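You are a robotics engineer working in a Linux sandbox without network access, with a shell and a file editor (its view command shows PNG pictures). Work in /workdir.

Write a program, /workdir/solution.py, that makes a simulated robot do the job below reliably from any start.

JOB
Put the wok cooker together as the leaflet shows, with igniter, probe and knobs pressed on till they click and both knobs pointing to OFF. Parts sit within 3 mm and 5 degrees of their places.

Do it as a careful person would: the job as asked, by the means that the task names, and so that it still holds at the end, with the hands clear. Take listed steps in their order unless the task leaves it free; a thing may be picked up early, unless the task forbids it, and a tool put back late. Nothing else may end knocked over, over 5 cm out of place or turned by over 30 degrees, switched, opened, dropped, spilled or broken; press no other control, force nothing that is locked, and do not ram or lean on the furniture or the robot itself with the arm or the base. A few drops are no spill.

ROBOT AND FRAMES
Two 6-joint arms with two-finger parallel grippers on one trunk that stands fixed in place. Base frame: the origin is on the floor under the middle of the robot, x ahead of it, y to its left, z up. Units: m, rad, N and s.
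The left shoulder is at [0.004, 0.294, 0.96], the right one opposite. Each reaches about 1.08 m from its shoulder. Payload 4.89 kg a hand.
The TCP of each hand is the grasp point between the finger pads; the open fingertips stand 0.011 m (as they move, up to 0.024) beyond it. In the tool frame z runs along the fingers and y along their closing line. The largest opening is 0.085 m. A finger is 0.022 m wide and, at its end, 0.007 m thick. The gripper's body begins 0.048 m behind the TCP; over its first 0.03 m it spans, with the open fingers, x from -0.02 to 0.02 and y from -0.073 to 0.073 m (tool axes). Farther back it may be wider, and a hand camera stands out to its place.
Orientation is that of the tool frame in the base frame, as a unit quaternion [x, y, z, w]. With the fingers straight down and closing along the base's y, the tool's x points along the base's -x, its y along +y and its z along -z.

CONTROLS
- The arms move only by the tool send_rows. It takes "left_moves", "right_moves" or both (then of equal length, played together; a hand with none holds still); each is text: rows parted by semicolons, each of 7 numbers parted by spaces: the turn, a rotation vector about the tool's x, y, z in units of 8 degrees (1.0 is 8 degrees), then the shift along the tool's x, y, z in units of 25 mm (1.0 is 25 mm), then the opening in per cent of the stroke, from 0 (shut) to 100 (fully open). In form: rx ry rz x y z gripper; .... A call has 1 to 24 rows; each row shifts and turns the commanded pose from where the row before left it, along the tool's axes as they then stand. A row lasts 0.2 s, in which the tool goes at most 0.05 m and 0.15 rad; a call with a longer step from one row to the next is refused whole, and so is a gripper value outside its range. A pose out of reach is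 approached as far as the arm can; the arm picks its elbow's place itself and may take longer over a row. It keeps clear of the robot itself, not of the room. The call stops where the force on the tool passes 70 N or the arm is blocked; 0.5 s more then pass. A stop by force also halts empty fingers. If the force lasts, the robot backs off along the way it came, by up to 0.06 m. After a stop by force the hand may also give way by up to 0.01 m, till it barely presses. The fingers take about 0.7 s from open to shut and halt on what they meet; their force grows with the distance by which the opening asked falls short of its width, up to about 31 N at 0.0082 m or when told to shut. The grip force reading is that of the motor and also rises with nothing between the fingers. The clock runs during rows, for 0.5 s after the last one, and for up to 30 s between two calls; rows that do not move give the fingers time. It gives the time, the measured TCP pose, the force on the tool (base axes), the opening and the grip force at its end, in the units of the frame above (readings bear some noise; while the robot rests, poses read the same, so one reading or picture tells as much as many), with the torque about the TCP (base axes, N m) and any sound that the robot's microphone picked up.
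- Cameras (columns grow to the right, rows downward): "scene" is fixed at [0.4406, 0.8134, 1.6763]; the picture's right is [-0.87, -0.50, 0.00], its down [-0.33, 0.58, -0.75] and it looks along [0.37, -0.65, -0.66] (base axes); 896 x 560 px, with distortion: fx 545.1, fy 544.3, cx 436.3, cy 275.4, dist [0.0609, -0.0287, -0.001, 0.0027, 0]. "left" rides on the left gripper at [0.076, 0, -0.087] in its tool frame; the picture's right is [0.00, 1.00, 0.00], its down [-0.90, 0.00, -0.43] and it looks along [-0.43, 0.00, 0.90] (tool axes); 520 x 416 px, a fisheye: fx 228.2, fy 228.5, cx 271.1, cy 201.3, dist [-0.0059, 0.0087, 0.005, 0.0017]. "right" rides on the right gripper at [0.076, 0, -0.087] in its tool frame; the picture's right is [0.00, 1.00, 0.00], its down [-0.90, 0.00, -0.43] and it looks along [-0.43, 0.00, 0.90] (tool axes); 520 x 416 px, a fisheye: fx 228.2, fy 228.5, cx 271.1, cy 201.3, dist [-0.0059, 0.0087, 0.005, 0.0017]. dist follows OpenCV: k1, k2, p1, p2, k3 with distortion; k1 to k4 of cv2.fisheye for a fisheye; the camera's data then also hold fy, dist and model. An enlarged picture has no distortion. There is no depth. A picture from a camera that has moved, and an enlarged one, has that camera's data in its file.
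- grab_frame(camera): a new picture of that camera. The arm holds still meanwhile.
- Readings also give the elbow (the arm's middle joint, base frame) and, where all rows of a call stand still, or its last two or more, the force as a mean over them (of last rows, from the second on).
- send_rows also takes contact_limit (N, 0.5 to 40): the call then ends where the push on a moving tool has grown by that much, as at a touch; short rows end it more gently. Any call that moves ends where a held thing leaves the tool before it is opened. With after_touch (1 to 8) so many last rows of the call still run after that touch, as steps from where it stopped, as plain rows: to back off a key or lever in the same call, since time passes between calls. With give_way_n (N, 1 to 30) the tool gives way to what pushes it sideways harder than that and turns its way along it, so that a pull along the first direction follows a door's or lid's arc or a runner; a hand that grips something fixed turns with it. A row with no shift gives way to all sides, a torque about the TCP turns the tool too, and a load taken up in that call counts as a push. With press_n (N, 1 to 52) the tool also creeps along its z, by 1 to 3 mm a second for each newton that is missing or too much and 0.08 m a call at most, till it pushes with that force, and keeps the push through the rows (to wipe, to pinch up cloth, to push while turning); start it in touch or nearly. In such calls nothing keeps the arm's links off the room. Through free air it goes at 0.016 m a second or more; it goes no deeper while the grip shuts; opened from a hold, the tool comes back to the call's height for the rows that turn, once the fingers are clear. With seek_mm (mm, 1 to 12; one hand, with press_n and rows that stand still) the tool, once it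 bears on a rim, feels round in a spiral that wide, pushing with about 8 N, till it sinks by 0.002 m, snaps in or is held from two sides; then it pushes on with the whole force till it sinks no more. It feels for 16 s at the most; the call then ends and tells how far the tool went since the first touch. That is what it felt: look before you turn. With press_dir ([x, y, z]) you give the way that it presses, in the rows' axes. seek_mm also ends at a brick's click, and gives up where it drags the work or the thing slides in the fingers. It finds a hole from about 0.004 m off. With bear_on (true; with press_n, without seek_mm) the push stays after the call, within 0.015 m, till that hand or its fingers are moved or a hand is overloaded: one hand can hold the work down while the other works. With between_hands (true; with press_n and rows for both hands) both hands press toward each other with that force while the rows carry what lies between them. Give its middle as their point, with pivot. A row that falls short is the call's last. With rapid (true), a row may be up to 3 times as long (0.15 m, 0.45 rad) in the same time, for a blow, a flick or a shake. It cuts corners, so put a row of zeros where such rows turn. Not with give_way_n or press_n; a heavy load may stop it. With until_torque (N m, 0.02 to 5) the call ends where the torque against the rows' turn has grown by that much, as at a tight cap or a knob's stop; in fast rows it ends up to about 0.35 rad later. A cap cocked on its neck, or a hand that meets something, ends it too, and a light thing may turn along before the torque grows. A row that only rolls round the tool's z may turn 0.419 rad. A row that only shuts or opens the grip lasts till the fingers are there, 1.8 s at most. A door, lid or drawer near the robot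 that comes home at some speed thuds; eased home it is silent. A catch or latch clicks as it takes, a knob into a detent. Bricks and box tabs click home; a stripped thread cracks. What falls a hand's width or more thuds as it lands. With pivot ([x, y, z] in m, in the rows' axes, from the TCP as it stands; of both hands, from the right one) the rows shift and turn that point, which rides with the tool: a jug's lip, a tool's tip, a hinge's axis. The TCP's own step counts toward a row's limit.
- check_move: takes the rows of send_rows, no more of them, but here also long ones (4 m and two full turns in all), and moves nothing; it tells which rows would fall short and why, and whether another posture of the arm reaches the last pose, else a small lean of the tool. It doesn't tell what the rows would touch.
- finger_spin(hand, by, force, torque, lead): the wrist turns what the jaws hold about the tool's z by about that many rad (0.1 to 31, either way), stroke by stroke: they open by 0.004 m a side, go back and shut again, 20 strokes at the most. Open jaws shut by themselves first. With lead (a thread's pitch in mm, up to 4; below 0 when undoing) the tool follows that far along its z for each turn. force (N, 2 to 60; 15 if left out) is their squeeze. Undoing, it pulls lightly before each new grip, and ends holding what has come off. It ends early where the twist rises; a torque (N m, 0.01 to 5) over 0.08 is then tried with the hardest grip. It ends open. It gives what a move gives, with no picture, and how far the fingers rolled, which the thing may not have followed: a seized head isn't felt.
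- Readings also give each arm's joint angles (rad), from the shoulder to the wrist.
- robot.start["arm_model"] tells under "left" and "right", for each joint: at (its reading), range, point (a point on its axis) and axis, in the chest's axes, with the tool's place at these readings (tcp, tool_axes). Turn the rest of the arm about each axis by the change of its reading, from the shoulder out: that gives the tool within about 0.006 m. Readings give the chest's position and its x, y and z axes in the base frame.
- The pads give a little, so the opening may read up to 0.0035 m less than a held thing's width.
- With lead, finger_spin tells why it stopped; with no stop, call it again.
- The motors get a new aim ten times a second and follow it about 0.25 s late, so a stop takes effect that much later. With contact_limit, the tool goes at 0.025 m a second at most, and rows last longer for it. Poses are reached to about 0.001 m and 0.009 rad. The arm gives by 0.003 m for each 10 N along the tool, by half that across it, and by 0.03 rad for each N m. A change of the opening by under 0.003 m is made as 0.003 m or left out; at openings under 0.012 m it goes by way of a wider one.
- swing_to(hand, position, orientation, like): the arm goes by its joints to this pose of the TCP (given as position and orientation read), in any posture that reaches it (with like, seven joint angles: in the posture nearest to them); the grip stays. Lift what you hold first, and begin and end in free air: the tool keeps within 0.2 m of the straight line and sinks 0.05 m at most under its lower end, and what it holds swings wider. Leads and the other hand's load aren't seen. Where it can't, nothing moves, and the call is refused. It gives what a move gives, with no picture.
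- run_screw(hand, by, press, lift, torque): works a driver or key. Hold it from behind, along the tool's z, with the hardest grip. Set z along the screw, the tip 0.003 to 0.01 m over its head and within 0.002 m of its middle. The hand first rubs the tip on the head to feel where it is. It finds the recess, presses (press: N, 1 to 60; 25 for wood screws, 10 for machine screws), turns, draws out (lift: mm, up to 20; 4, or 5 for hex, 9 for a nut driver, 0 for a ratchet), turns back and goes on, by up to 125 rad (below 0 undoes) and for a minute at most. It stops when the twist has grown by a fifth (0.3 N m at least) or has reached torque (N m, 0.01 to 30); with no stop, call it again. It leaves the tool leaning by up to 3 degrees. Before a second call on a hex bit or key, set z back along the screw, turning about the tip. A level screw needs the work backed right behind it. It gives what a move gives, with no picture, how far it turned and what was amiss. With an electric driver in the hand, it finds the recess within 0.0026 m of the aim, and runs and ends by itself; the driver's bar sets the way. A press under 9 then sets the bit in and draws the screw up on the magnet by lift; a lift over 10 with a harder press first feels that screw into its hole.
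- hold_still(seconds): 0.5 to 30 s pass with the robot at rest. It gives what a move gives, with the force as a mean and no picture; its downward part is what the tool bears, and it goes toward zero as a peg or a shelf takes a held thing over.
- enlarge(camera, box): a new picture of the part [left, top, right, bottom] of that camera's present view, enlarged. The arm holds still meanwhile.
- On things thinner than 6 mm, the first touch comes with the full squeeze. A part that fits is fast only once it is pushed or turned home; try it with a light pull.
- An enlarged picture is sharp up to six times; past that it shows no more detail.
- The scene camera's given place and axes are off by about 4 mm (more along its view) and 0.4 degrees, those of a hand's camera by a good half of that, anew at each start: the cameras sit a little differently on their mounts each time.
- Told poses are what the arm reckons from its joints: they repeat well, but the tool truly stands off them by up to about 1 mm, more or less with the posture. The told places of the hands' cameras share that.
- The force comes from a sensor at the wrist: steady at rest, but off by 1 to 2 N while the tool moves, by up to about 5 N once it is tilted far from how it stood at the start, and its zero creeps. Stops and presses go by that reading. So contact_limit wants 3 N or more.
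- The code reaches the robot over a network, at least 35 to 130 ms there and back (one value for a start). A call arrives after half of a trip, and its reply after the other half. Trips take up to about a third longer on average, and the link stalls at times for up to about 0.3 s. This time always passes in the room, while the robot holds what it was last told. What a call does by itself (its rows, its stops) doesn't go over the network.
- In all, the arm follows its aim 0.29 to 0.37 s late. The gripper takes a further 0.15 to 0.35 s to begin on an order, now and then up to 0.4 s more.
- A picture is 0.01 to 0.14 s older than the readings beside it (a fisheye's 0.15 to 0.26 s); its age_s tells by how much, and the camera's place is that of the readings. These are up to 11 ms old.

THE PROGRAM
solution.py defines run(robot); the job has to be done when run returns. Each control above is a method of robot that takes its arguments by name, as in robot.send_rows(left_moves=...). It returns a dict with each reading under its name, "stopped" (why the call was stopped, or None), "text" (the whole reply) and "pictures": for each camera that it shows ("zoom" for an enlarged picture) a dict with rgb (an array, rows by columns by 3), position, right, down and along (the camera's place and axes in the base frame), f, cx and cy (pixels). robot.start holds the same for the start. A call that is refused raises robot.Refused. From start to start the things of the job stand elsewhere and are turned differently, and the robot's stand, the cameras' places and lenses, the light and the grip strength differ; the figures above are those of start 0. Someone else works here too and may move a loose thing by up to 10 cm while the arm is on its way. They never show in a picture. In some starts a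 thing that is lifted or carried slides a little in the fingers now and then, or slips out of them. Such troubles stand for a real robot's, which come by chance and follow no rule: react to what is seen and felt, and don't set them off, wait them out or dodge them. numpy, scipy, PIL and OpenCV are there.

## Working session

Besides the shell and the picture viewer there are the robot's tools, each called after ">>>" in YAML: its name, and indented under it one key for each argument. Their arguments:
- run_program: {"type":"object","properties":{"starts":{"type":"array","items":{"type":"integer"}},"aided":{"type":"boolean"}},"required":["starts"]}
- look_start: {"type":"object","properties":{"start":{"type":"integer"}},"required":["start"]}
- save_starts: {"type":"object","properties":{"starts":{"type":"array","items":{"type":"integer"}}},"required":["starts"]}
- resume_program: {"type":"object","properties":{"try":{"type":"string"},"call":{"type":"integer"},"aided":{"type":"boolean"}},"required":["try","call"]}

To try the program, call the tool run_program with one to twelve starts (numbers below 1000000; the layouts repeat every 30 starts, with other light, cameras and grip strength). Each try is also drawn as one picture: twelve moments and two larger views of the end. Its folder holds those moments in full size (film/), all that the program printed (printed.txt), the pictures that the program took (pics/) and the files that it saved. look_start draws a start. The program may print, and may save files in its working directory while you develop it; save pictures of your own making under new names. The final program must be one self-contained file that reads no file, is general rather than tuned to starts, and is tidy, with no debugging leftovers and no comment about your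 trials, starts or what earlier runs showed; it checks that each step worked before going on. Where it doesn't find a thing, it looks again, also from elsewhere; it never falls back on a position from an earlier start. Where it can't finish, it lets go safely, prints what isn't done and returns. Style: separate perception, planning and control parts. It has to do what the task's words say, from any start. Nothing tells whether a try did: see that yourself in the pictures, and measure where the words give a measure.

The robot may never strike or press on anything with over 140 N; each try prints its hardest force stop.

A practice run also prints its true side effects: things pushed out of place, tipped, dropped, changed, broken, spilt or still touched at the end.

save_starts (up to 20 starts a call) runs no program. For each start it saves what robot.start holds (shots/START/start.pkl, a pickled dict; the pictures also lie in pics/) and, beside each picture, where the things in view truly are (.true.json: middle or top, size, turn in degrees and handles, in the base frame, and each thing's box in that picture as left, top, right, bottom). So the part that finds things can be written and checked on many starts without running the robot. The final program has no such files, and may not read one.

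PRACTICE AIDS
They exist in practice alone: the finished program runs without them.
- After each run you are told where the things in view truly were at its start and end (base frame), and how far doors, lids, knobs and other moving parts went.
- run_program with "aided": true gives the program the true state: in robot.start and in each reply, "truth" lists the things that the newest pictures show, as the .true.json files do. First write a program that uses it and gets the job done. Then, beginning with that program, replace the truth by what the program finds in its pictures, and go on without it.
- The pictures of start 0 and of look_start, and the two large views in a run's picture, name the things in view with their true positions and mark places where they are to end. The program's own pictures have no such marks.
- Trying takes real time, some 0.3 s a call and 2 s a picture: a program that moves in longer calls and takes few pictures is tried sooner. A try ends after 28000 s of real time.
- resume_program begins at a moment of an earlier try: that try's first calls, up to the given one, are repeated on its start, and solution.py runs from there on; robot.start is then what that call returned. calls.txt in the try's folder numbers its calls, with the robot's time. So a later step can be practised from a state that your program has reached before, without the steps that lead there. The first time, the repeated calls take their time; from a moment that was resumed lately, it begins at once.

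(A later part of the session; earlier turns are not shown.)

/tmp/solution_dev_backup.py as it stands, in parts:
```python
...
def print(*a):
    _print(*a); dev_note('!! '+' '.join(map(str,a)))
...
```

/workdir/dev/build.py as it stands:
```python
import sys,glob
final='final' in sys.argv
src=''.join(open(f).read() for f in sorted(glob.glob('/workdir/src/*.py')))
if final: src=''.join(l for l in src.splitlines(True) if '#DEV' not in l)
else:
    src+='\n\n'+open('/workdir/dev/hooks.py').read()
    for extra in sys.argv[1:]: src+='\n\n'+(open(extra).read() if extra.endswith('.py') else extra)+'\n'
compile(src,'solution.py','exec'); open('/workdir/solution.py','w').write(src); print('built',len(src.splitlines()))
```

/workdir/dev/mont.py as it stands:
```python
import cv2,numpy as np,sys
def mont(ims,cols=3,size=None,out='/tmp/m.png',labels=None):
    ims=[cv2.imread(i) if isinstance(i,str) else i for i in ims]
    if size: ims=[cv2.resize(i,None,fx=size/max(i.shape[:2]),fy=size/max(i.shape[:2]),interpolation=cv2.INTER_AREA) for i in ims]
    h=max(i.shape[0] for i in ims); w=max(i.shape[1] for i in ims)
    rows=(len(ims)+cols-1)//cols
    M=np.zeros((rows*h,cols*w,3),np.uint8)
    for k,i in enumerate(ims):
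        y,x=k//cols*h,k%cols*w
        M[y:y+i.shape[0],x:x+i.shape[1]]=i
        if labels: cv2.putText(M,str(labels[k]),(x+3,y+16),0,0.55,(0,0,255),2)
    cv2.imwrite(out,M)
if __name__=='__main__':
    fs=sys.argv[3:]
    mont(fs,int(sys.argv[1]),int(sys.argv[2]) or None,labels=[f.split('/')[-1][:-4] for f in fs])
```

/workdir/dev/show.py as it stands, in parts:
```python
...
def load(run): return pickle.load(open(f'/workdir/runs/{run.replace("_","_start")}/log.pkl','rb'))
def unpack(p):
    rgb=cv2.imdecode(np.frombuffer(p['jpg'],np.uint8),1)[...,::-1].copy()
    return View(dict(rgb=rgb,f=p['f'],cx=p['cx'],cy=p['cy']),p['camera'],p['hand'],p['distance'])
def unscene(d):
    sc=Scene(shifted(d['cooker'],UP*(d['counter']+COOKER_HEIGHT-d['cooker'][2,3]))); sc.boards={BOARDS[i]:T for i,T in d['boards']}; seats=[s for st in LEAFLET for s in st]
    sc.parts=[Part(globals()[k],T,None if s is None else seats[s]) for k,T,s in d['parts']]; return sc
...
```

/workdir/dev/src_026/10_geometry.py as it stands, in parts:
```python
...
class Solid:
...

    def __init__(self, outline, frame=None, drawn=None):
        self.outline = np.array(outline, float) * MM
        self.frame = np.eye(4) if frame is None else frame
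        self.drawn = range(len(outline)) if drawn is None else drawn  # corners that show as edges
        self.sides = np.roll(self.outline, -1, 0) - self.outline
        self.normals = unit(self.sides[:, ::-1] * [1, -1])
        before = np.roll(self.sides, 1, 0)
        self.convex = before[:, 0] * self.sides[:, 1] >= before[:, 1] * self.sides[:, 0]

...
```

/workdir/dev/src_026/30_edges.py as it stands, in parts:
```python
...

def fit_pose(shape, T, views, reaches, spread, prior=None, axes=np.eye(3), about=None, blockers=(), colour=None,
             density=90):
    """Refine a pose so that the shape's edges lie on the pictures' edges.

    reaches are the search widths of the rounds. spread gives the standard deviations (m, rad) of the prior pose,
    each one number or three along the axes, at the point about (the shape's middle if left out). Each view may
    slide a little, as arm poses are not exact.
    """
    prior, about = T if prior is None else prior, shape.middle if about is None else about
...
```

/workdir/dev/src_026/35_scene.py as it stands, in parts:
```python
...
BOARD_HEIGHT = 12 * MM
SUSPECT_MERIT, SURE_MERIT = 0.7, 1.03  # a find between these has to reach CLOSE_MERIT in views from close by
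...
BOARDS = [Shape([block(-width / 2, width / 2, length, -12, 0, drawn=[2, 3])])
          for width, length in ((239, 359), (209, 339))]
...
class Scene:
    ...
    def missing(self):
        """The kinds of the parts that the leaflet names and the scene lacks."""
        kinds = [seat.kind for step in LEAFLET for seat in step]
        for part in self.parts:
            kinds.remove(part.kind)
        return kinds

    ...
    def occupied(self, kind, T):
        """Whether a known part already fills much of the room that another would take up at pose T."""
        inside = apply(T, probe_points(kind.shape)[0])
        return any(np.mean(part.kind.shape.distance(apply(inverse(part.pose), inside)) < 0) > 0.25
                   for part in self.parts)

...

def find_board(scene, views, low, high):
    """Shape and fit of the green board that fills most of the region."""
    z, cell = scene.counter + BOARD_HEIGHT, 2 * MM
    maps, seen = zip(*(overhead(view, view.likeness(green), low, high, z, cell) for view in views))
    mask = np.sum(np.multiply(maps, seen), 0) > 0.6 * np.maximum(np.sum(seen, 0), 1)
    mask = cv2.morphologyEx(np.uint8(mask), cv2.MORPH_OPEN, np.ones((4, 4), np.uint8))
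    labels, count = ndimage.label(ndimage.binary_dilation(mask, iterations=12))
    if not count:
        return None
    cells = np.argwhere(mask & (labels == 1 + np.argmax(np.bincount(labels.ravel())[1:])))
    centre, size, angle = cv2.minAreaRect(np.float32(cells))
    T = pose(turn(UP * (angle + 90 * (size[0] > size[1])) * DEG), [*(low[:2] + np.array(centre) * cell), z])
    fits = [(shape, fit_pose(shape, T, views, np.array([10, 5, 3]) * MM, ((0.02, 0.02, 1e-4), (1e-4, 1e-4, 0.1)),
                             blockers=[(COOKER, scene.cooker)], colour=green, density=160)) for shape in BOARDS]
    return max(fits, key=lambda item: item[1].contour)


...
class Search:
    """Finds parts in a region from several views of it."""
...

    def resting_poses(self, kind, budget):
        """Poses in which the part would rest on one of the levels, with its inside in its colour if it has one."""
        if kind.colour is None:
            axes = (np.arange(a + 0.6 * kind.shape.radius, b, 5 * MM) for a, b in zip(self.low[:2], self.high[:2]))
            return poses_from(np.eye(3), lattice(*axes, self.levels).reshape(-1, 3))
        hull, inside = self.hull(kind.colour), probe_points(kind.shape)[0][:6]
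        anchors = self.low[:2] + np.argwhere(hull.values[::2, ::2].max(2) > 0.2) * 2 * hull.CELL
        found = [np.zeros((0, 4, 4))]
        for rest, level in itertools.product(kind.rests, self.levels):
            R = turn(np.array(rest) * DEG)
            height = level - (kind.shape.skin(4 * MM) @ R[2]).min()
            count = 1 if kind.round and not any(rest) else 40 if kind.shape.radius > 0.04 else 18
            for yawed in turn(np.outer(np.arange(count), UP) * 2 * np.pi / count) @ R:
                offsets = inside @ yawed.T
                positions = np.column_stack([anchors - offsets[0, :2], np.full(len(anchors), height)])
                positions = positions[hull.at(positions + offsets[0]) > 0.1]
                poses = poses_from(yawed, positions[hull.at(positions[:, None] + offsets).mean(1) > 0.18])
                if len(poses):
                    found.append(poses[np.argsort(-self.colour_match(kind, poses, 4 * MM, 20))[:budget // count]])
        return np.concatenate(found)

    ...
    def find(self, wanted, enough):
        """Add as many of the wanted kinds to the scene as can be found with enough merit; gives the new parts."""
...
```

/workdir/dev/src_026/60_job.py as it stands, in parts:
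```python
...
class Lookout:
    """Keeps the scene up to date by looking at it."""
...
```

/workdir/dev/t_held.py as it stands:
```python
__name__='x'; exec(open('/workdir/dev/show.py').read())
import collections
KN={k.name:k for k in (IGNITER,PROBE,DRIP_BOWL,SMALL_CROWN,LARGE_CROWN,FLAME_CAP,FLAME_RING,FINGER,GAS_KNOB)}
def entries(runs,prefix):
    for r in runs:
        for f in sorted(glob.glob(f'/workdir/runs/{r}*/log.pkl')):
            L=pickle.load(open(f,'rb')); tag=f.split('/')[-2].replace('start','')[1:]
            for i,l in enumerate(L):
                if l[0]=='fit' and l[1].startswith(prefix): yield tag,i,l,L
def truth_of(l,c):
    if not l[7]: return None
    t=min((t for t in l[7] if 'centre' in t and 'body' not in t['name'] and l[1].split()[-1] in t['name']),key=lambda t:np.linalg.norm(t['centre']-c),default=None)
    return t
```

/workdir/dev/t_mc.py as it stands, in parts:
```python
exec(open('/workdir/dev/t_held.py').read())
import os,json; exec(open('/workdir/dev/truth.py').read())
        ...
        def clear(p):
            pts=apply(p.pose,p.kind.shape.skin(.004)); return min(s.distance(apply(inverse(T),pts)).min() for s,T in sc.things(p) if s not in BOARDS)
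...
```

>>> run_program:
  starts: [5011,5042,5076,5107,5140,5171,5204,5236,5269,5302,5334,5366]

```text
start 5011: the program ran to its end; ended at 937 s after 391 calls; force stops 0; side effects: none; picture: runs/026_start5011/film.png
truly, at the start (base frame, m): wok cooker body middle [0.715, 0.135, 0.945], turned -90.0 degrees; drip bowl middle [0.669, 0.544, 0.92], turned -155.0 degrees; large grey crown middle [0.671, 0.342, 0.922], turned 102.0 degrees; small brass crown middle [0.504, 0.289, 0.918], turned -161.0 degrees; black flame ring middle [0.644, -0.092, 0.918], turned -87.0 degrees; black flame cap middle [0.501, -0.028, 0.92], turned -49.0 degrees; wok support finger middle [0.678, -0.205, 0.944], turned 23.0 degrees; wok support finger middle [0.645, -0.293, 0.944], turned -87.0 degrees; wok support finger middle [0.566, -0.306, 0.944], turned -62.0 degrees; wok support finger middle [0.724, -0.312, 0.944], turned 110.0 degrees; white igniter middle [0.508, 0.544, 0.919], turned 98.0 degrees; copper flame probe middle [0.542, 0.386, 0.919], turned -133.0 degrees; black gas knob middle [0.505, -0.335, 0.92], turned 12.0 degrees; black gas knob middle [0.533, -0.122, 0.924], turned -87.0 degrees; small drying board middle [0.613, -0.192, 0.906], turned -87.0 degrees
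truly, at the end (base frame, m): wok cooker body middle [0.715, 0.135, 0.945], turned -90.0 degrees; drip bowl middle [0.731, 0.134, 0.97], turned 170.0 degrees; large grey crown middle [0.731, 0.134, 0.984], turned 55.0 degrees; small brass crown middle [0.732, 0.135, 0.99], turned 135.0 degrees; black flame ring middle [0.731, 0.135, 0.994], turned -94.0 degrees; black flame cap middle [0.732, 0.135, 1.002], turned -52.0 degrees; wok support finger middle [0.797, 0.068, 0.994], turned -45.0 degrees; wok support finger middle [0.665, 0.201, 0.994], turned 135.0 degrees; wok support finger middle [0.797, 0.202, 0.994], turned 44.0 degrees; wok support finger middle [0.665, 0.068, 0.994], turned -135.0 degrees; white igniter middle [0.731, 0.163, 0.993], turned 51.0 degrees; copper flame probe middle [0.731, 0.106, 0.993], turned 179.0 degrees; black gas knob middle [0.579, 0.175, 0.974], turned -90.0 degrees; black gas knob middle [0.579, 0.095, 0.974], turned -90.0 degrees; large drying board middle [0.63, 0.464, 0.906], turned -88.0 degrees
truly, parts that move: top drawer unit drawer slides from 0 (shut) to 475 (open) mm: 0 at the start, 0 to 0 on the way, 0 at the end; left pan cupboard door turns from 0 (shut) to 94 (open) degrees: 0 at the start, 0 to 0 on the way, 0 at the end; right pan cupboard door turns from 0 (shut) to 94 (open) degrees: 0 at the start, 0 to 0 on the way, 0 at the end
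The cooker is assembled.

start 5042: the program ran to its end; ended at 934 s after 445 calls; force stops 0; side effects: none; picture: runs/026_start5042/film.png
truly, at the start (base frame, m): wok cooker body middle [0.715, 0.035, 0.945], turned -90.0 degrees; drip bowl middle [0.717, 0.468, 0.92], turned 45.0 degrees; large grey crown middle [0.662, 0.259, 0.922], turned -94.0 degrees; small brass crown middle [0.563, 0.226, 0.923], turned -88.0 degrees; black flame ring middle [0.703, -0.216, 0.918], turned 35.0 degrees; black flame cap middle [0.533, -0.282, 0.92], turned -90.0 degrees; wok support finger middle [0.708, -0.45, 0.944], turned 180.0 degrees; wok support finger middle [0.613, -0.385, 0.944], turned -74.0 degrees; wok support finger middle [0.562, -0.409, 0.944], turned -89.0 degrees; wok support finger middle [0.524, -0.388, 0.944], turned -90.0 degrees; white igniter middle [0.487, 0.195, 0.907], turned -18.0 degrees; copper flame probe middle [0.515, 0.274, 0.919], turned -167.0 degrees; black gas knob middle [0.511, -0.136, 0.924], turned -106.0 degrees; black gas knob middle [0.528, -0.212, 0.924], turned -90.0 degrees; small drying board middle [0.605, -0.285, 0.906], turned -90.0 degrees
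truly, at the end (base frame, m): wok cooker body middle [0.715, 0.035, 0.945], turned -90.0 degrees; drip bowl middle [0.731, 0.035, 0.97], turned 9.0 degrees; large grey crown middle [0.731, 0.035, 0.984], turned -111.0 degrees; small brass crown middle [0.732, 0.035, 0.99], turned -85.0 degrees; black flame ring middle [0.73, 0.035, 0.994], turned 67.0 degrees; black flame cap middle [0.732, 0.036, 1.002], turned -126.0 degrees; wok support finger middle [0.798, -0.032, 0.994], turned -45.0 degrees; wok support finger middle [0.665, 0.101, 0.994], turned 135.0 degrees; wok support finger middle [0.665, -0.032, 0.994], turned -135.0 degrees; wok support finger middle [0.798, 0.101, 0.994], turned 45.0 degrees; white igniter middle [0.731, 0.063, 0.993], turned 17.0 degrees; copper flame probe middle [0.731, 0.006, 0.993], turned 114.0 degrees; black gas knob middle [0.579, 0.075, 0.974], turned -90.0 degrees; black gas knob middle [0.579, -0.005, 0.974], turned -90.0 degrees; large drying board middle [0.633, 0.364, 0.906], turned -88.0 degrees; small drying board middle [0.605, -0.285, 0.906], turned -90.0 degrees
truly, parts that move: top drawer unit drawer slides from 0 (shut) to 475 (open) mm: 0 at the start, 0 to 0 on the way, 0 at the end; left pan cupboard door turns from 0 (shut) to 94 (open) degrees: 0 at the start, 0 to 0 on the way, 0 at the end; right pan cupboard door turns from 0 (shut) to 94 (open) degrees: 0 at the start, 0 to 0 on the way, 0 at the end
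Trouble: the right arm stopped on its way: stopped in row 6 (right hand): the held thing left the tool; the commanded pose is now the measured one.
Trouble: the grip on the grey crown failed.
Trouble: the left arm stopped on its way: stopped in row 6 (left hand): the held thing left the tool; the commanded pose is now the measured one.
Trouble: the right arm stopped on its way: stopped in row 4 (right hand): the held thing left the tool; the commanded pose is now the measured one.
The cooker is assembled.

start 5076: the program did not end by itself; ended at 54 s after 33 calls; force stops 0; side effects: none; picture: runs/026_start5076/film.png
truly, at the start (base frame, m): wok cooker body middle [0.815, 0.185, 0.945], turned -90.0 degrees; drip bowl middle [0.756, 0.598, 0.92], turned -88.0 degrees; large grey crown middle [0.804, 0.43, 0.922], turned 108.0 degrees; small brass crown middle [0.657, 0.44, 0.923], turned -54.0 degrees; black flame ring middle [0.708, -0.045, 0.918], turned -93.0 degrees; black flame cap middle [0.588, -0.061, 0.913], turned -62.0 degrees; wok support finger middle [0.86, -0.311, 0.91], turned -110.0 degrees; wok support finger middle [0.73, -0.255, 0.944], turned 79.0 degrees; wok support finger middle [0.678, -0.238, 0.944], turned -90.0 degrees; wok support finger middle [0.632, -0.209, 0.944], turned 80.0 degrees; white igniter middle [0.614, 0.345, 0.907], turned -177.0 degrees; copper flame probe middle [0.606, 0.367, 0.907], turned -35.0 degrees; black gas knob middle [0.794, -0.206, 0.924], turned -65.0 degrees; black gas knob middle [0.711, -0.158, 0.924], turned 165.0 degrees
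truly, at the end (base frame, m): wok cooker body middle [0.815, 0.185, 0.945], turned -90.0 degrees; drip bowl middle [0.756, 0.598, 0.92], turned -88.0 degrees; large grey crown middle [0.804, 0.43, 0.922], turned 108.0 degrees; small brass crown middle [0.657, 0.44, 0.923], turned -54.0 degrees; black flame ring middle [0.708, -0.045, 0.918], turned -93.0 degrees; black flame cap middle [0.588, -0.061, 0.913], turned -62.0 degrees; wok support finger middle [0.86, -0.311, 0.91], turned -110.0 degrees; wok support finger middle [0.73, -0.255, 0.944], turned 79.0 degrees; wok support finger middle [0.678, -0.238, 0.944], turned -90.0 degrees; wok support finger middle [0.632, -0.209, 0.944], turned 80.0 degrees; white igniter middle [0.614, 0.345, 0.907], turned -177.0 degrees; copper flame probe middle [0.606, 0.367, 0.907], turned -35.0 degrees; black gas knob middle [0.794, -0.206, 0.924], turned -65.0 degrees; black gas knob middle [0.711, -0.158, 0.924], turned 165.0 degrees; large drying board middle [0.738, 0.515, 0.906], turned -88.0 degrees

start 5107: the program did not end by itself; ended at 169 s after 71 calls; force stops 0; side effects: none; picture: runs/026_start5107/film.png
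truly, at the start (base frame, m): wok cooker body middle [0.815, 0.185, 0.945], turned -90.0 degrees; drip bowl middle [0.837, 0.609, 0.92], turned -119.0 degrees; large grey crown middle [0.768, 0.407, 0.922], turned -90.0 degrees; small brass crown middle [0.67, 0.383, 0.923], turned 95.0 degrees; black flame ring middle [0.728, -0.03, 0.918], turned -90.0 degrees; black flame cap middle [0.761, -0.132, 0.92], turned -161.0 degrees; wok support finger middle [0.587, -0.093, 0.944], turned 54.0 degrees; wok support finger middle [0.677, -0.223, 0.944], turned 150.0 degrees; wok support finger middle [0.684, -0.36, 0.921], turned 109.0 degrees; wok support finger middle [0.611, -0.231, 0.944], turned -90.0 degrees; white igniter middle [0.652, 0.499, 0.919], turned 50.0 degrees; copper flame probe middle [0.626, 0.368, 0.919], turned 108.0 degrees; black gas knob middle [0.675, -0.151, 0.924], turned 172.0 degrees; black gas knob middle [0.626, 0.007, 0.924], turned -95.0 degrees; small drying board middle [0.692, -0.128, 0.906], turned -90.0 degrees; large drying board middle [0.72, 0.512, 0.906], turned -90.0 degrees
truly, at the end (base frame, m): wok cooker body middle [0.815, 0.185, 0.945], turned -90.0 degrees; drip bowl middle [0.837, 0.609, 0.92], turned -119.0 degrees; large grey crown middle [0.768, 0.407, 0.922], turned -90.0 degrees; small brass crown middle [0.67, 0.383, 0.923], turned 95.0 degrees; black flame ring middle [0.728, -0.03, 0.918], turned -90.0 degrees; black flame cap middle [0.761, -0.132, 0.92], turned -161.0 degrees; wok support finger middle [0.587, -0.093, 0.944], turned 54.0 degrees; wok support finger middle [0.677, -0.223, 0.944], turned 150.0 degrees; wok support finger middle [0.684, -0.36, 0.921], turned 109.0 degrees; wok support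 finger middle [0.611, -0.231, 0.944], turned -90.0 degrees; white igniter middle [0.652, 0.499, 0.919], turned 50.0 degrees; copper flame probe middle [0.626, 0.368, 0.919], turned 108.0 degrees; black gas knob middle [0.675, -0.151, 0.924], turned 172.0 degrees; black gas knob middle [0.626, 0.007, 0.924], turned -95.0 degrees; small drying board middle [0.692, -0.128, 0.906], turned -90.0 degrees

start 5140: the program ran to its end; ended at 1155 s after 502 calls; force stops 0; side effects: none; picture: runs/026_start5140/film.png
truly, at the start (base frame, m): wok cooker body middle [0.865, 0.085, 0.945], turned -90.0 degrees; drip bowl middle [0.878, 0.536, 0.92], turned 42.0 degrees; large grey crown middle [0.827, 0.317, 0.922], turned 141.0 degrees; small brass crown middle [0.658, 0.294, 0.923], turned -153.0 degrees; black flame ring middle [0.843, -0.148, 0.918], turned 81.0 degrees; black flame cap middle [0.683, -0.232, 0.92], turned -90.0 degrees; wok support finger middle [0.691, -0.437, 0.909], turned -22.0 degrees; wok support finger middle [0.887, -0.449, 0.922], turned 118.0 degrees; wok support finger middle [0.695, -0.079, 0.944], turned 13.0 degrees; wok support finger middle [0.661, -0.312, 0.944], turned -104.0 degrees; white igniter middle [0.654, 0.376, 0.919], turned 33.0 degrees; copper flame probe middle [0.707, 0.371, 0.919], turned -160.0 degrees; black gas knob middle [0.856, -0.285, 0.924], turned 80.0 degrees; black gas knob middle [0.678, -0.162, 0.924], turned -90.0 degrees
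truly, at the end (base frame, m): wok cooker body middle [0.865, 0.085, 0.945], turned -90.0 degrees; drip bowl middle [0.882, 0.085, 0.97], turned 39.0 degrees; large grey crown middle [0.881, 0.085, 0.984], turned -174.0 degrees; small brass crown middle [0.881, 0.084, 0.99], turned 148.0 degrees; black flame ring middle [0.881, 0.084, 0.994], turned 72.0 degrees; black flame cap middle [0.683, -0.232, 0.92], turned -90.0 degrees; wok support finger middle [0.95, -0.102, 0.909], turned 121.0 degrees; wok support finger middle [0.814, 0.151, 0.994], turned 135.0 degrees; wok support finger middle [0.947, 0.151, 0.994], turned 45.0 degrees; wok support finger middle [0.947, 0.018, 0.994], turned -45.0 degrees; white igniter middle [0.881, 0.113, 0.993], turned 92.0 degrees; copper flame probe middle [0.881, 0.056, 0.993], turned -162.0 degrees; black gas knob middle [0.856, -0.285, 0.924], turned 80.0 degrees; black gas knob middle [0.88, 0.085, 1.013], turned -100.0 degrees
truly, parts that move: top drawer unit drawer slides from 0 (shut) to 475 (open) mm: 0 at the start, 0 to 0 on the way, 0 at the end; left pan cupboard door turns from 0 (shut) to 94 (open) degrees: 0 at the start, 0 to 0 on the way, 0 at the end; right pan cupboard door turns from 0 (shut) to 94 (open) degrees: 0 at the start, 0 to 0 on the way, 0 at the end
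Trouble: the right arm stopped on its way: stopped in row 18 (right hand): the held thing left the tool; the commanded pose is now the measured one.
Trouble: no way was found to bring a part to its place.
Trouble: no way was found to bring a part to its place.
Trouble: no way was found to bring a part to its place.
Trouble: no way was found to bring a part to its place.
Trouble: no way was found to bring a part to its place.
Trouble: no way was found to bring a part to its place.
Trouble: no way was found to bring a part to its place.
Trouble: no way was found to bring a part to its place.
Trouble: no way was found to bring a part to its place.
Trouble: no way was found to bring a part to its place.
Trouble: no way was found to bring a part to its place.
Trouble: no way was found to bring a part to its place.
Trouble: no way was found to bring a part to its place.
Trouble: no way was found to bring a part to its place.
Trouble: no way was found to bring a part to its place.
Trouble: no way was found to bring a part to its place.
Trouble: no way was found to bring a part to its place.
Trouble: no way was found to bring a part to its place.
Trouble: no way was found to bring a part to its place.
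Trouble: no way was found to bring a part to its place.
Trouble: no way was found to bring a part to its place.
Trouble: no way was found to bring a part to its place.
Trouble: no way was found to bring a part to its place.
Not done: support finger, knob, knob.

start 5171: the program ran to its end; ended at 1525 s after 659 calls; force stops 0; side effects: none; picture: runs/026_start5171/film.png
truly, at the start (base frame, m): wok cooker body middle [0.778, 0.183, 0.945], turned 93.0 degrees; drip bowl middle [0.742, 0.595, 0.92], turned -90.0 degrees; large grey crown middle [0.768, 0.407, 0.922], turned -90.0 degrees; small brass crown middle [0.591, 0.601, 0.919], turned -29.0 degrees; black flame ring middle [0.741, -0.037, 0.918], turned -90.0 degrees; black flame cap middle [0.644, -0.153, 0.92], turned -64.0 degrees; wok support finger middle [0.783, -0.364, 0.909], turned 167.0 degrees; wok support finger middle [0.732, -0.238, 0.944], turned -90.0 degrees; wok support finger middle [0.679, -0.271, 0.944], turned -70.0 degrees; wok support finger middle [0.612, -0.274, 0.944], turned -70.0 degrees; white igniter middle [0.658, 0.404, 0.919], turned 13.0 degrees; copper flame probe middle [0.833, 0.485, 0.919], turned 104.0 degrees; black gas knob middle [0.589, -0.047, 0.919], turned -109.0 degrees; black gas knob middle [0.734, -0.156, 0.924], turned -29.0 degrees; small drying board middle [0.705, -0.135, 0.906], turned -90.0 degrees
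truly, at the end (base frame, m): wok cooker body middle [0.778, 0.183, 0.945], turned 93.0 degrees; drip bowl middle [0.763, 0.182, 0.97], turned -122.0 degrees; large grey crown middle [0.763, 0.182, 0.984], turned -154.0 degrees; small brass crown middle [0.763, 0.182, 0.99], turned -91.0 degrees; black flame ring middle [0.763, 0.182, 0.994], turned -97.0 degrees; black flame cap middle [0.671, 0.61, 0.92], turned 66.0 degrees; wok support finger middle [0.693, 0.245, 0.994], turned 138.0 degrees; wok support finger middle [0.699, 0.112, 0.994], turned -132.0 degrees; wok support finger middle [0.825, 0.252, 0.994], turned 48.0 degrees; wok support finger middle [0.832, 0.119, 0.994], turned -42.0 degrees; white igniter middle [0.763, 0.154, 0.993], turned -119.0 degrees; copper flame probe middle [0.761, 0.211, 0.993], turned 157.0 degrees; black gas knob middle [0.762, 0.182, 1.013], turned -138.0 degrees; black gas knob middle [0.912, 0.23, 0.974], turned 92.0 degrees; large drying board middle [0.72, 0.512, 0.906], turned -90.0 degrees
truly, parts that move: top drawer unit drawer slides from 0 (shut) to 475 (open) mm: 0 at the start, 0 to 0 on the way, 0 at the end; right pan cupboard door turns from 0 (shut) to 94 (open) degrees: 0 at the start, 0 to 0 on the way, 0 at the end
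Not done: knob.

start 5204: the program ran to its end; ended at 972 s after 423 calls; force stops 0; side effects: none; picture: runs/026_start5204/film.png
truly, at the start (base frame, m): wok cooker body middle [0.765, 0.135, 0.945], turned -90.0 degrees; drip bowl middle [0.74, 0.559, 0.92], turned -22.0 degrees; large grey crown middle [0.775, 0.344, 0.922], turned 101.0 degrees; small brass crown middle [0.589, 0.314, 0.923], turned 95.0 degrees; black flame ring middle [0.691, -0.087, 0.918], turned -90.0 degrees; black flame cap middle [0.554, -0.115, 0.92], turned -76.0 degrees; wok support finger middle [0.76, -0.299, 0.944], turned 138.0 degrees; wok support finger middle [0.682, -0.288, 0.944], turned -90.0 degrees; wok support finger middle [0.803, -0.242, 0.911], turned 47.0 degrees; wok support finger middle [0.621, -0.326, 0.944], turned 133.0 degrees; white igniter middle [0.605, 0.593, 0.919], turned -21.0 degrees; copper flame probe middle [0.676, 0.287, 0.919], turned 106.0 degrees; black gas knob middle [0.637, -0.2, 0.924], turned -174.0 degrees; black gas knob middle [0.539, -0.038, 0.92], turned 30.0 degrees; small drying board middle [0.655, -0.185, 0.906], turned -90.0 degrees
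truly, at the end (base frame, m): wok cooker body middle [0.765, 0.135, 0.945], turned -90.0 degrees; drip bowl middle [0.781, 0.135, 0.97], turned -52.0 degrees; large grey crown middle [0.781, 0.135, 0.984], turned 41.0 degrees; small brass crown middle [0.78, 0.135, 0.99], turned 55.0 degrees; black flame ring middle [0.78, 0.135, 0.994], turned -103.0 degrees; black flame cap middle [0.78, 0.135, 1.002], turned -76.0 degrees; wok support finger middle [0.715, 0.069, 0.994], turned -135.0 degrees; wok support finger middle [0.848, 0.069, 0.994], turned -45.0 degrees; wok support finger middle [0.714, 0.202, 0.994], turned 135.0 degrees; wok support finger middle [0.847, 0.201, 0.994], turned 45.0 degrees; white igniter middle [0.781, 0.164, 0.993], turned -156.0 degrees; copper flame probe middle [0.781, 0.107, 0.993], turned -76.0 degrees; black gas knob middle [0.629, 0.175, 0.974], turned -90.0 degrees; black gas knob middle [0.629, 0.095, 0.974], turned -91.0 degrees; large drying board middle [0.67, 0.462, 0.906], turned -90.0 degrees
truly, parts that move: top drawer unit drawer slides from 0 (shut) to 475 (open) mm: 0 at the start, 0 to 0 on the way, 0 at the end; right pan cupboard door turns from 0 (shut) to 94 (open) degrees: 0 at the start, 0 to 0 on the way, 0 at the end
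The cooker is assembled.

start 5236: the program ran to its end; ended at 944 s after 426 calls; force stops 0; side effects: none; picture: runs/026_start5236/film.png
truly, at the start (base frame, m): wok cooker body middle [0.765, 0.085, 0.945], turned -90.0 degrees; drip bowl middle [0.728, 0.487, 0.92], turned 85.0 degrees; large grey crown middle [0.73, 0.304, 0.922], turned -91.0 degrees; small brass crown middle [0.564, 0.326, 0.923], turned -54.0 degrees; black flame ring middle [0.714, -0.122, 0.918], turned -98.0 degrees; black flame cap middle [0.666, -0.252, 0.92], turned 71.0 degrees; wok support finger middle [0.72, -0.387, 0.944], turned -93.0 degrees; wok support finger middle [0.751, -0.292, 0.944], turned 164.0 degrees; wok support finger middle [0.579, -0.286, 0.944], turned -37.0 degrees; wok support finger middle [0.584, -0.386, 0.944], turned -100.0 degrees; white igniter middle [0.535, 0.499, 0.907], turned 31.0 degrees; copper flame probe middle [0.646, 0.354, 0.919], turned -64.0 degrees; black gas knob middle [0.556, -0.076, 0.924], turned -62.0 degrees; black gas knob middle [0.541, -0.161, 0.921], turned 131.0 degrees
truly, at the end (base frame, m): wok cooker body middle [0.765, 0.085, 0.945], turned -90.0 degrees; drip bowl middle [0.781, 0.086, 0.97], turned 58.0 degrees; large grey crown middle [0.781, 0.086, 0.984], turned -132.0 degrees; small brass crown middle [0.781, 0.086, 0.99], turned -109.0 degrees; black flame ring middle [0.781, 0.086, 0.994], turned -87.0 degrees; black flame cap middle [0.782, 0.085, 1.002], turned 108.0 degrees; wok support finger middle [0.715, 0.151, 0.994], turned 135.0 degrees; wok support finger middle [0.714, 0.019, 0.994], turned -135.0 degrees; wok support finger middle [0.848, 0.018, 0.994],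 turned -45.0 degrees; wok support finger middle [0.848, 0.152, 0.994], turned 45.0 degrees; white igniter middle [0.781, 0.113, 0.993], turned -99.0 degrees; copper flame probe middle [0.781, 0.056, 0.993], turned 177.0 degrees; black gas knob middle [0.629, 0.045, 0.974], turned -90.0 degrees; black gas knob middle [0.629, 0.125, 0.974], turned -91.0 degrees; large drying board middle [0.684, 0.41, 0.906], turned -91.0 degrees
truly, parts that move: top drawer unit drawer slides from 0 (shut) to 475 (open) mm: 0 at the start, 0 to 0 on the way, 0 at the end; left pan cupboard door turns from 0 (shut) to 94 (open) degrees: 0 at the start, 0 to 0 on the way, 0 at the end; right pan cupboard door turns from 0 (shut) to 94 (open) degrees: 0 at the start, 0 to 0 on the way, 0 at the end
Trouble: the grey crown is not as it was seen.
Trouble: the left arm stopped on its way: stopped in row 4 (left hand): the held thing left the tool; the commanded pose is now the measured one.
The cooker is assembled.

start 5269: the program ran to its end; ended at 888 s after 417 calls; force stops 0; side effects: none; picture: runs/026_start5269/film.png
truly, at the start (base frame, m): wok cooker body middle [0.915, 0.085, 0.945], turned -90.0 degrees; drip bowl middle [0.924, 0.522, 0.92], turned 180.0 degrees; large grey crown middle [0.883, 0.319, 0.922], turned -171.0 degrees; small brass crown middle [0.705, 0.296, 0.923], turned 97.0 degrees; black flame ring middle [0.883, -0.142, 0.918], turned -179.0 degrees; black flame cap middle [0.721, -0.239, 0.92], turned -91.0 degrees; wok support finger middle [0.895, -0.418, 0.944], turned 104.0 degrees; wok support finger middle [0.818, -0.346, 0.944], turned -91.0 degrees; wok support finger middle [0.707, -0.181, 0.944], turned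 170.0 degrees; wok support finger middle [0.707, -0.315, 0.944], turned -122.0 degrees; white igniter middle [0.784, 0.244, 0.919], turned 138.0 degrees; copper flame probe middle [0.734, 0.498, 0.919], turned 151.0 degrees; black gas knob middle [0.794, -0.245, 0.924], turned -156.0 degrees; black gas knob middle [0.702, -0.401, 0.924], turned -92.0 degrees; small drying board middle [0.792, -0.243, 0.906], turned -91.0 degrees
truly, at the end (base frame, m): wok cooker body middle [0.915, 0.085, 0.945], turned -90.0 degrees; drip bowl middle [0.931, 0.084, 0.97], turned -179.0 degrees; large grey crown middle [0.931, 0.085, 0.984], turned 145.0 degrees; small brass crown middle [0.931, 0.085, 0.99], turned 37.0 degrees; black flame ring middle [0.931, 0.085, 0.994], turned -148.0 degrees; black flame cap middle [0.931, 0.085, 1.002], turned -42.0 degrees; wok support finger middle [0.865, 0.019, 0.994], turned -135.0 degrees; wok support finger middle [0.865, 0.151, 0.994], turned 135.0 degrees; wok support finger middle [0.998, 0.151, 0.994], turned 45.0 degrees; wok support finger middle [0.997, 0.019, 0.994], turned -45.0 degrees; white igniter middle [0.931, 0.113, 0.993], turned 134.0 degrees; copper flame probe middle [0.931, 0.056, 0.993], turned 166.0 degrees; black gas knob middle [0.779, 0.125, 0.974], turned -91.0 degrees; black gas knob middle [0.779, 0.045, 0.974], turned -90.0 degrees
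truly, parts that move: top drawer unit drawer slides from 0 (shut) to 475 (open) mm: 0 at the start, 0 to 0 on the way, 0 at the end; left pan cupboard door turns from 0 (shut) to 94 (open) degrees: 0 at the start, 0 to 0 on the way, 0 at the end
The cooker is assembled.

start 5302: the program did not end by itself; ended at 56 s after 33 calls; force stops 0; side effects: none; picture: runs/026_start5302/film.png
truly, at the start (base frame, m): wok cooker body middle [0.759, 0.183, 0.945], turned -93.0 degrees; drip bowl middle [0.625, 0.614, 0.92], turned -8.0 degrees; large grey crown middle [0.776, 0.401, 0.922], turned -166.0 degrees; small brass crown middle [0.61, 0.46, 0.923], turned 65.0 degrees; black flame ring middle [0.684, -0.039, 0.918], turned -91.0 degrees; black flame cap middle [0.572, -0.106, 0.92], turned -20.0 degrees; wok support finger middle [0.733, -0.193, 0.944], turned 104.0 degrees; wok support finger middle [0.659, -0.237, 0.944], turned 83.0 degrees; wok support finger middle [0.619, -0.24, 0.944], turned -91.0 degrees; wok support finger middle [0.563, -0.19, 0.944], turned 64.0 degrees; white igniter middle [0.615, 0.357, 0.919], turned -70.0 degrees; copper flame probe middle [0.533, 0.318, 0.907], turned 158.0 degrees; black gas knob middle [0.549, -0.039, 0.924], turned 119.0 degrees; black gas knob middle [0.675, -0.15, 0.924], turned -168.0 degrees; small drying board middle [0.647, -0.137, 0.906], turned -91.0 degrees; large drying board middle [0.67, 0.512, 0.906], turned -90.0 degrees
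truly, at the end (base frame, m): wok cooker body middle [0.759, 0.183, 0.945], turned -93.0 degrees; drip bowl middle [0.625, 0.614, 0.92], turned -8.0 degrees; large grey crown middle [0.776, 0.401, 0.922], turned -166.0 degrees; small brass crown middle [0.61, 0.46, 0.923], turned 65.0 degrees; black flame ring middle [0.684, -0.039, 0.918], turned -91.0 degrees; black flame cap middle [0.572, -0.106, 0.92], turned -20.0 degrees; wok support finger middle [0.733, -0.193, 0.944], turned 104.0 degrees; wok support finger middle [0.659, -0.237, 0.944], turned 83.0 degrees; wok support finger middle [0.619, -0.24, 0.944], turned -91.0 degrees; wok support finger middle [0.563, -0.19, 0.944], turned 64.0 degrees; white igniter middle [0.615, 0.357, 0.919], turned -70.0 degrees; copper flame probe middle [0.533, 0.318, 0.907], turned 158.0 degrees; black gas knob middle [0.549, -0.039, 0.924], turned 119.0 degrees; black gas knob middle [0.675, -0.15, 0.924], turned -168.0 degrees; large drying board middle [0.67, 0.512, 0.906], turned -90.0 degrees

start 5334: the program ran to its end; ended at 835 s after 366 calls; force stops 0; side effects: none; picture: runs/026_start5334/film.png
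truly, at the start (base frame, m): wok cooker body middle [0.765, 0.135, 0.945], turned -90.0 degrees; drip bowl middle [0.72, 0.552, 0.92], turned -90.0 degrees; large grey crown middle [0.75, 0.391, 0.922], turned -85.0 degrees; small brass crown middle [0.584, 0.327, 0.923], turned -125.0 degrees; black flame ring middle [0.757, -0.123, 0.918], turned -163.0 degrees; black flame cap middle [0.592, -0.136, 0.92], turned 167.0 degrees; wok support finger middle [0.767, -0.285, 0.944], turned 172.0 degrees; wok support finger middle [0.682, -0.288, 0.944], turned -90.0 degrees; wok support finger middle [0.628, -0.288, 0.944], turned -90.0 degrees; wok support finger middle [0.559, -0.275, 0.944], turned -101.0 degrees; white igniter middle [0.555, 0.538, 0.907], turned 163.0 degrees; copper flame probe middle [0.657, 0.355, 0.919], turned -129.0 degrees; black gas knob middle [0.539, -0.049, 0.92], turned -145.0 degrees; black gas knob middle [0.62, -0.052, 0.924], turned 132.0 degrees; small drying board middle [0.655, -0.185, 0.906], turned -90.0 degrees; large drying board middle [0.697, 0.469, 0.906], turned -90.0 degrees
truly, at the end (base frame, m): wok cooker body middle [0.765, 0.135, 0.945], turned -90.0 degrees; drip bowl middle [0.782, 0.135, 0.97], turned -129.0 degrees; large grey crown middle [0.781, 0.135, 0.984], turned -129.0 degrees; small brass crown middle [0.781, 0.136, 0.99], turned -176.0 degrees; black flame ring middle [0.781, 0.135, 0.994], turned -49.0 degrees; black flame cap middle [0.782, 0.136, 1.002], turned 146.0 degrees; wok support finger middle [0.715, 0.068, 0.994], turned -135.0 degrees; wok support finger middle [0.714, 0.202, 0.994], turned 135.0 degrees; wok support finger middle [0.848, 0.068, 0.994], turned -45.0 degrees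; wok support finger middle [0.848, 0.201, 0.994], turned 45.0 degrees; white igniter middle [0.781, 0.163, 0.993], turned -119.0 degrees; copper flame probe middle [0.781, 0.106, 0.993], turned -151.0 degrees; black gas knob middle [0.629, 0.175, 0.974], turned -90.0 degrees; black gas knob middle [0.629, 0.095, 0.974], turned -91.0 degrees; large drying board middle [0.697, 0.469, 0.906], turned -90.0 degrees
truly, parts that move: top drawer unit drawer slides from 0 (shut) to 475 (open) mm: 0 at the start, 0 to 0 on the way, 0 at the end; left pan cupboard door turns from 0 (shut) to 94 (open) degrees: 0 at the start, 0 to 0 on the way, 0 at the end; right pan cupboard door turns from 0 (shut) to 94 (open) degrees: 0 at the start, 0 to 0 on the way, 0 at the end
The cooker is assembled.

start 5366: the program did not end by itself; ended at 51 s after 33 calls; force stops 0; side effects: none; picture: runs/026_start5366/film.png
truly, at the start (base frame, m): wok cooker body middle [0.715, 0.085, 0.945], turned -90.0 degrees; drip bowl middle [0.647, 0.495, 0.92], turned -87.0 degrees; large grey crown middle [0.722, 0.314, 0.922], turned -124.0 degrees; small brass crown middle [0.504, 0.341, 0.919], turned 84.0 degrees; black flame ring middle [0.661, -0.155, 0.918], turned 8.0 degrees; black flame cap middle [0.502, -0.241, 0.92], turned -79.0 degrees; wok support finger middle [0.687, -0.281, 0.944], turned -123.0 degrees; wok support finger middle [0.632, -0.338, 0.944], turned -90.0 degrees; wok support finger middle [0.578, -0.338, 0.944], turned -90.0 degrees; wok support finger middle [0.684, -0.385, 0.944], turned 108.0 degrees; white igniter middle [0.591, 0.378, 0.919], turned 19.0 degrees; copper flame probe middle [0.561, 0.319, 0.919], turned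 -147.0 degrees; black gas knob middle [0.528, -0.092, 0.924], turned -90.0 degrees; black gas knob middle [0.515, -0.365, 0.924], turned 135.0 degrees; small drying board middle [0.605, -0.235, 0.906], turned -90.0 degrees; large drying board middle [0.629, 0.411, 0.906], turned -87.0 degrees
truly, at the end (base frame, m): wok cooker body middle [0.715, 0.085, 0.945], turned -90.0 degrees; drip bowl middle [0.647, 0.495, 0.92], turned -87.0 degrees; large grey crown middle [0.722, 0.314, 0.922], turned -124.0 degrees; small brass crown middle [0.504, 0.341, 0.919], turned 84.0 degrees; black flame ring middle [0.661, -0.155, 0.918], turned 8.0 degrees; black flame cap middle [0.502, -0.241, 0.92], turned -79.0 degrees; wok support finger middle [0.687, -0.281, 0.944], turned -123.0 degrees; wok support finger middle [0.632, -0.338, 0.944], turned -90.0 degrees; wok support finger middle [0.578, -0.338, 0.944], turned -90.0 degrees; wok support finger middle [0.684, -0.385, 0.944], turned 108.0 degrees; white igniter middle [0.591, 0.378, 0.919], turned 19.0 degrees; copper flame probe middle [0.561, 0.319, 0.919], turned -147.0 degrees; black gas knob middle [0.528, -0.092, 0.924], turned -90.0 degrees; black gas knob middle [0.515, -0.365, 0.924], turned 135.0 degrees; large drying board middle [0.629, 0.411, 0.906], turned -87.0 degrees; small drying board middle [0.605, -0.235, 0.906], turned -90.0 degrees
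```

```bash
cd /workdir; for s in 5076 5107 5302 5366; do echo == $s; ls -la runs/026_start$s | head; cat runs/026_start$s/printed.txt; tail -3 runs/026_start$s/calls.txt | cut -c1-200; done; free -m; cat /sys/fs/cgroup/memory.max /sys/fs/cgroup/memory.peak /sys/fs/cgroup/memory.events 2>&1; df -h /workdir /tmp; ps aux --sort=-rss | head -5 | cut -c1-200; wc -l /tmp/mc_c.txt; grep '!!' /tmp/mc_c.txt | cut -c1-200
```

```text
== 5076
total 1896
drwxr-xr-x   4 agent agent    4096 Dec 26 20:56 .
drwxr-xr-x 134 agent agent    4096 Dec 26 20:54 ..
-rw-r--r--   1 agent agent     613 Jan  1  1970 calls.txt
drwxr-xr-x   2 agent agent    4096 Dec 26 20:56 film
-rw-r--r--   1 agent agent 1787177 Jan  1  1970 film.png
drwxr-xr-x   2 agent agent    4096 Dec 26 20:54 pics
-rw-r--r--   1 agent agent       0 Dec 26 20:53 printed.txt
-rw-r--r--   1 agent agent  129517 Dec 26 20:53 solution.py
31 51.4 s enlarge
32 53.8 s send_rows
33 53.9 s enlarge
== 5107
total 1896
drwxr-xr-x   4 agent agent    4096 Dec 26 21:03 .
drwxr-xr-x 134 agent agent    4096 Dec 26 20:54 ..
-rw-r--r--   1 agent agent    1363 Jan  1  1970 calls.txt
drwxr-xr-x   2 agent agent    4096 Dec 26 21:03 film
-rw-r--r--   1 agent agent 1789375 Jan  1  1970 film.png
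drwxr-xr-x   2 agent agent    4096 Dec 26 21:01 pics
-rw-r--r--   1 agent agent       0 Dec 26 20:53 printed.txt
-rw-r--r--   1 agent agent  129517 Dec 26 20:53 solution.py
69 165.8 s enlarge
70 168.8 s send_rows
71 168.9 s enlarge
== 5302
total 1784
drwxr-xr-x   4 agent agent    4096 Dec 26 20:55 .
drwxr-xr-x 134 agent agent    4096 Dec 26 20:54 ..
-rw-r--r--   1 agent agent     613 Jan  1  1970 calls.txt
drwxr-xr-x   2 agent agent    4096 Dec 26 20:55 film
-rw-r--r--   1 agent agent 1673852 Jan  1  1970 film.png
drwxr-xr-x   2 agent agent    4096 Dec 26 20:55 pics
-rw-r--r--   1 agent agent       0 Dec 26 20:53 printed.txt
-rw-r--r--   1 agent agent  129517 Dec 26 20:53 solution.py
31 53.1 s enlarge
32 55.5 s send_rows
33 55.7 s enlarge
== 5366
total 1796
drwxr-xr-x   4 agent agent    4096 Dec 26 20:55 .
drwxr-xr-x 134 agent agent    4096 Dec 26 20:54 ..
-rw-r--r--   1 agent agent     613 Jan  1  1970 calls.txt
drwxr-xr-x   2 agent agent    4096 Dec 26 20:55 film
-rw-r--r--   1 agent agent 1686813 Jan  1  1970 film.png
drwxr-xr-x   2 agent agent    4096 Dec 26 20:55 pics
-rw-r--r--   1 agent agent       0 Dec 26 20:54 printed.txt
-rw-r--r--   1 agent agent  129517 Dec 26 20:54 solution.py
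31 47.9 s enlarge
32 50.3 s send_rows
33 50.5 s enlarge
               total        used        free      shared  buff/cache   available
Mem:            3984         425        3350          13         446        3559
Swap:              0           0           0
cat: /sys/fs/cgroup/memory.max: No such file or directory
cat: /sys/fs/cgroup/memory.peak: No such file or directory
cat: /sys/fs/cgroup/memory.events: No such file or directory
Filesystem      Size  Used Avail Use% Mounted on
/dev/vda        252G  9.6G   72G  12% /
/dev/vda        252G  9.6G   72G  12% /
USER       PID %CPU %MEM    VSZ   RSS TTY      STAT START   TIME COMMAND
root         1  0.4  0.3  67896 14656 ?        S<Ll 10:33   3:14 /process_api --firecracker-init --addr 0.0.0.0:2024 --max-ws-buffer-size 32768 --block-local-connections --log-vsock-port 5002 --contro
agent    11037  0.0  0.1   7112  4236 ?        R    21:43   0:00 ps aux --sort=-rss
377 /tmp/mc_c.txt
```

```bash
cd /workdir; pkill -f t_mc.py; grep '!!' /tmp/mc_c.txt | cut -c1-200; python3 dev/build.py; cat dev/env.py | head -12; cat > dev/t_mem.py <<'E'
import tracemalloc,resource
exec(open('/workdir/dev/t_held.py').read())
def wrap(o,n):
    f=getattr(o,n) if not isinstance(o,dict) else o[n]
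    def g(*a,**k):
        base=tracemalloc.get_traced_memory()[0]; PK.append(0); 
        for i in range(len(PK)-1): PK[i]=max(PK[i],tracemalloc.get_traced_memory()[1])
        tracemalloc.reset_peak()
        r=f(*a,**k); p=max(PK.pop(),tracemalloc.get_traced_memory()[1])
        for i in range(len(PK)): PK[i]=max(PK[i],p)
        M[n]=max(M.get(n,0),(p-base)>>20); return r
    setattr(o,n,g) if not isinstance(o,dict) else o.__setitem__(n,g)
M={};PK=[]
for o,n in((Search,'find'),(Hull,'__init__'),(Search,'resting_poses'),(Search,'looks'),(Search,'merit'),(globals(),'probe_points'),(globals(),'fit_pose'),(globals(),'find_board')): wrap(o,n)
L=load(sys.argv[1]); tracemalloc.start(); prev=None
for i,l in enumerate(L):
    if l[0] not in('fit','found'): continue
    d=l[6] if l[0]=='fit' else l[3]
    if l[0]=='found' and l[1] in('left','right'):
        sc=unscene(d); old=unscene(prev); views=[unpack(p) for p in l[2]]; sc.parts=old.parts
        sign=1 if l[1]=='left' else -1
        c=sc.middle+np.array([(-0.28,0.1*sign,0),(0.2,0.62*sign,0)]); b=[s for s in sc.boards if s not in old.boards]
        wanted=[k for k in dict.fromkeys(Lookout.BOARD_LOADS[BOARDS.index(b[0])]) for _ in range(sc.missing().count(k))]
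        find_board(sc,views,c.min(0),c.max(0))
        got=Search(sc,views,c.min(0),c.max(0),(sc.counter,sc.counter+BOARD_HEIGHT)).find(wanted,SUSPECT_MERIT)
        print(l[1],len(got),M,'now',tracemalloc.get_traced_memory()[0]>>20,'maxrss',resource.getrusage(0).ru_maxrss>>10,views[0].rgb.shape); M.clear()
    prev=d
E
python3 dev/t_mem.py 025_4250
```

```text
built 2620
"""load all src files + helpers for offline work"""
import sys,pickle,glob,time,json; sys.path.insert(0,'/workdir/dev')
from mont import mont
for _f in sorted(glob.glob('/workdir/src/*.py')): exec(compile(open(_f).read(),_f,'exec'))
np.set_printoptions(linewidth=200,suppress=True)
def campose(p):
    R=np.stack([p['right'],p['down'],p['along']],1); u,_,v=np.linalg.svd(R); return pose(u@v,p['position'])
def overlay(shape,T,view,step=0.0015,col=(0,0,255),im=None):
    if im is None: im=np.ascontiguousarray(view.rgb[...,::-1])
    P,t,o,c=visible_edges(shape,T,view,step)
    for u in view.project(P)[0]: cv2.circle(im,(int(u[0]*16),int(u[1]*16)),10,col,-1,cv2.LINE_AA,4)
    return im
right 8 {'fit_pose': 14, 'find_board': 33, '__init__': 354, 'probe_points': 17, 'resting_poses': 354, 'looks': 23, 'merit': 0, 'find': 354} now 75 maxrss 519 (520, 520, 3)
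left 5 {'fit_pose': 1, 'find_board': 23, 'resting_poses': 231, 'looks': 31, '__init__': 231, 'probe_points': 36, 'merit': 36, 'find': 263} now 56 maxrss 519 (520, 520, 3)
```

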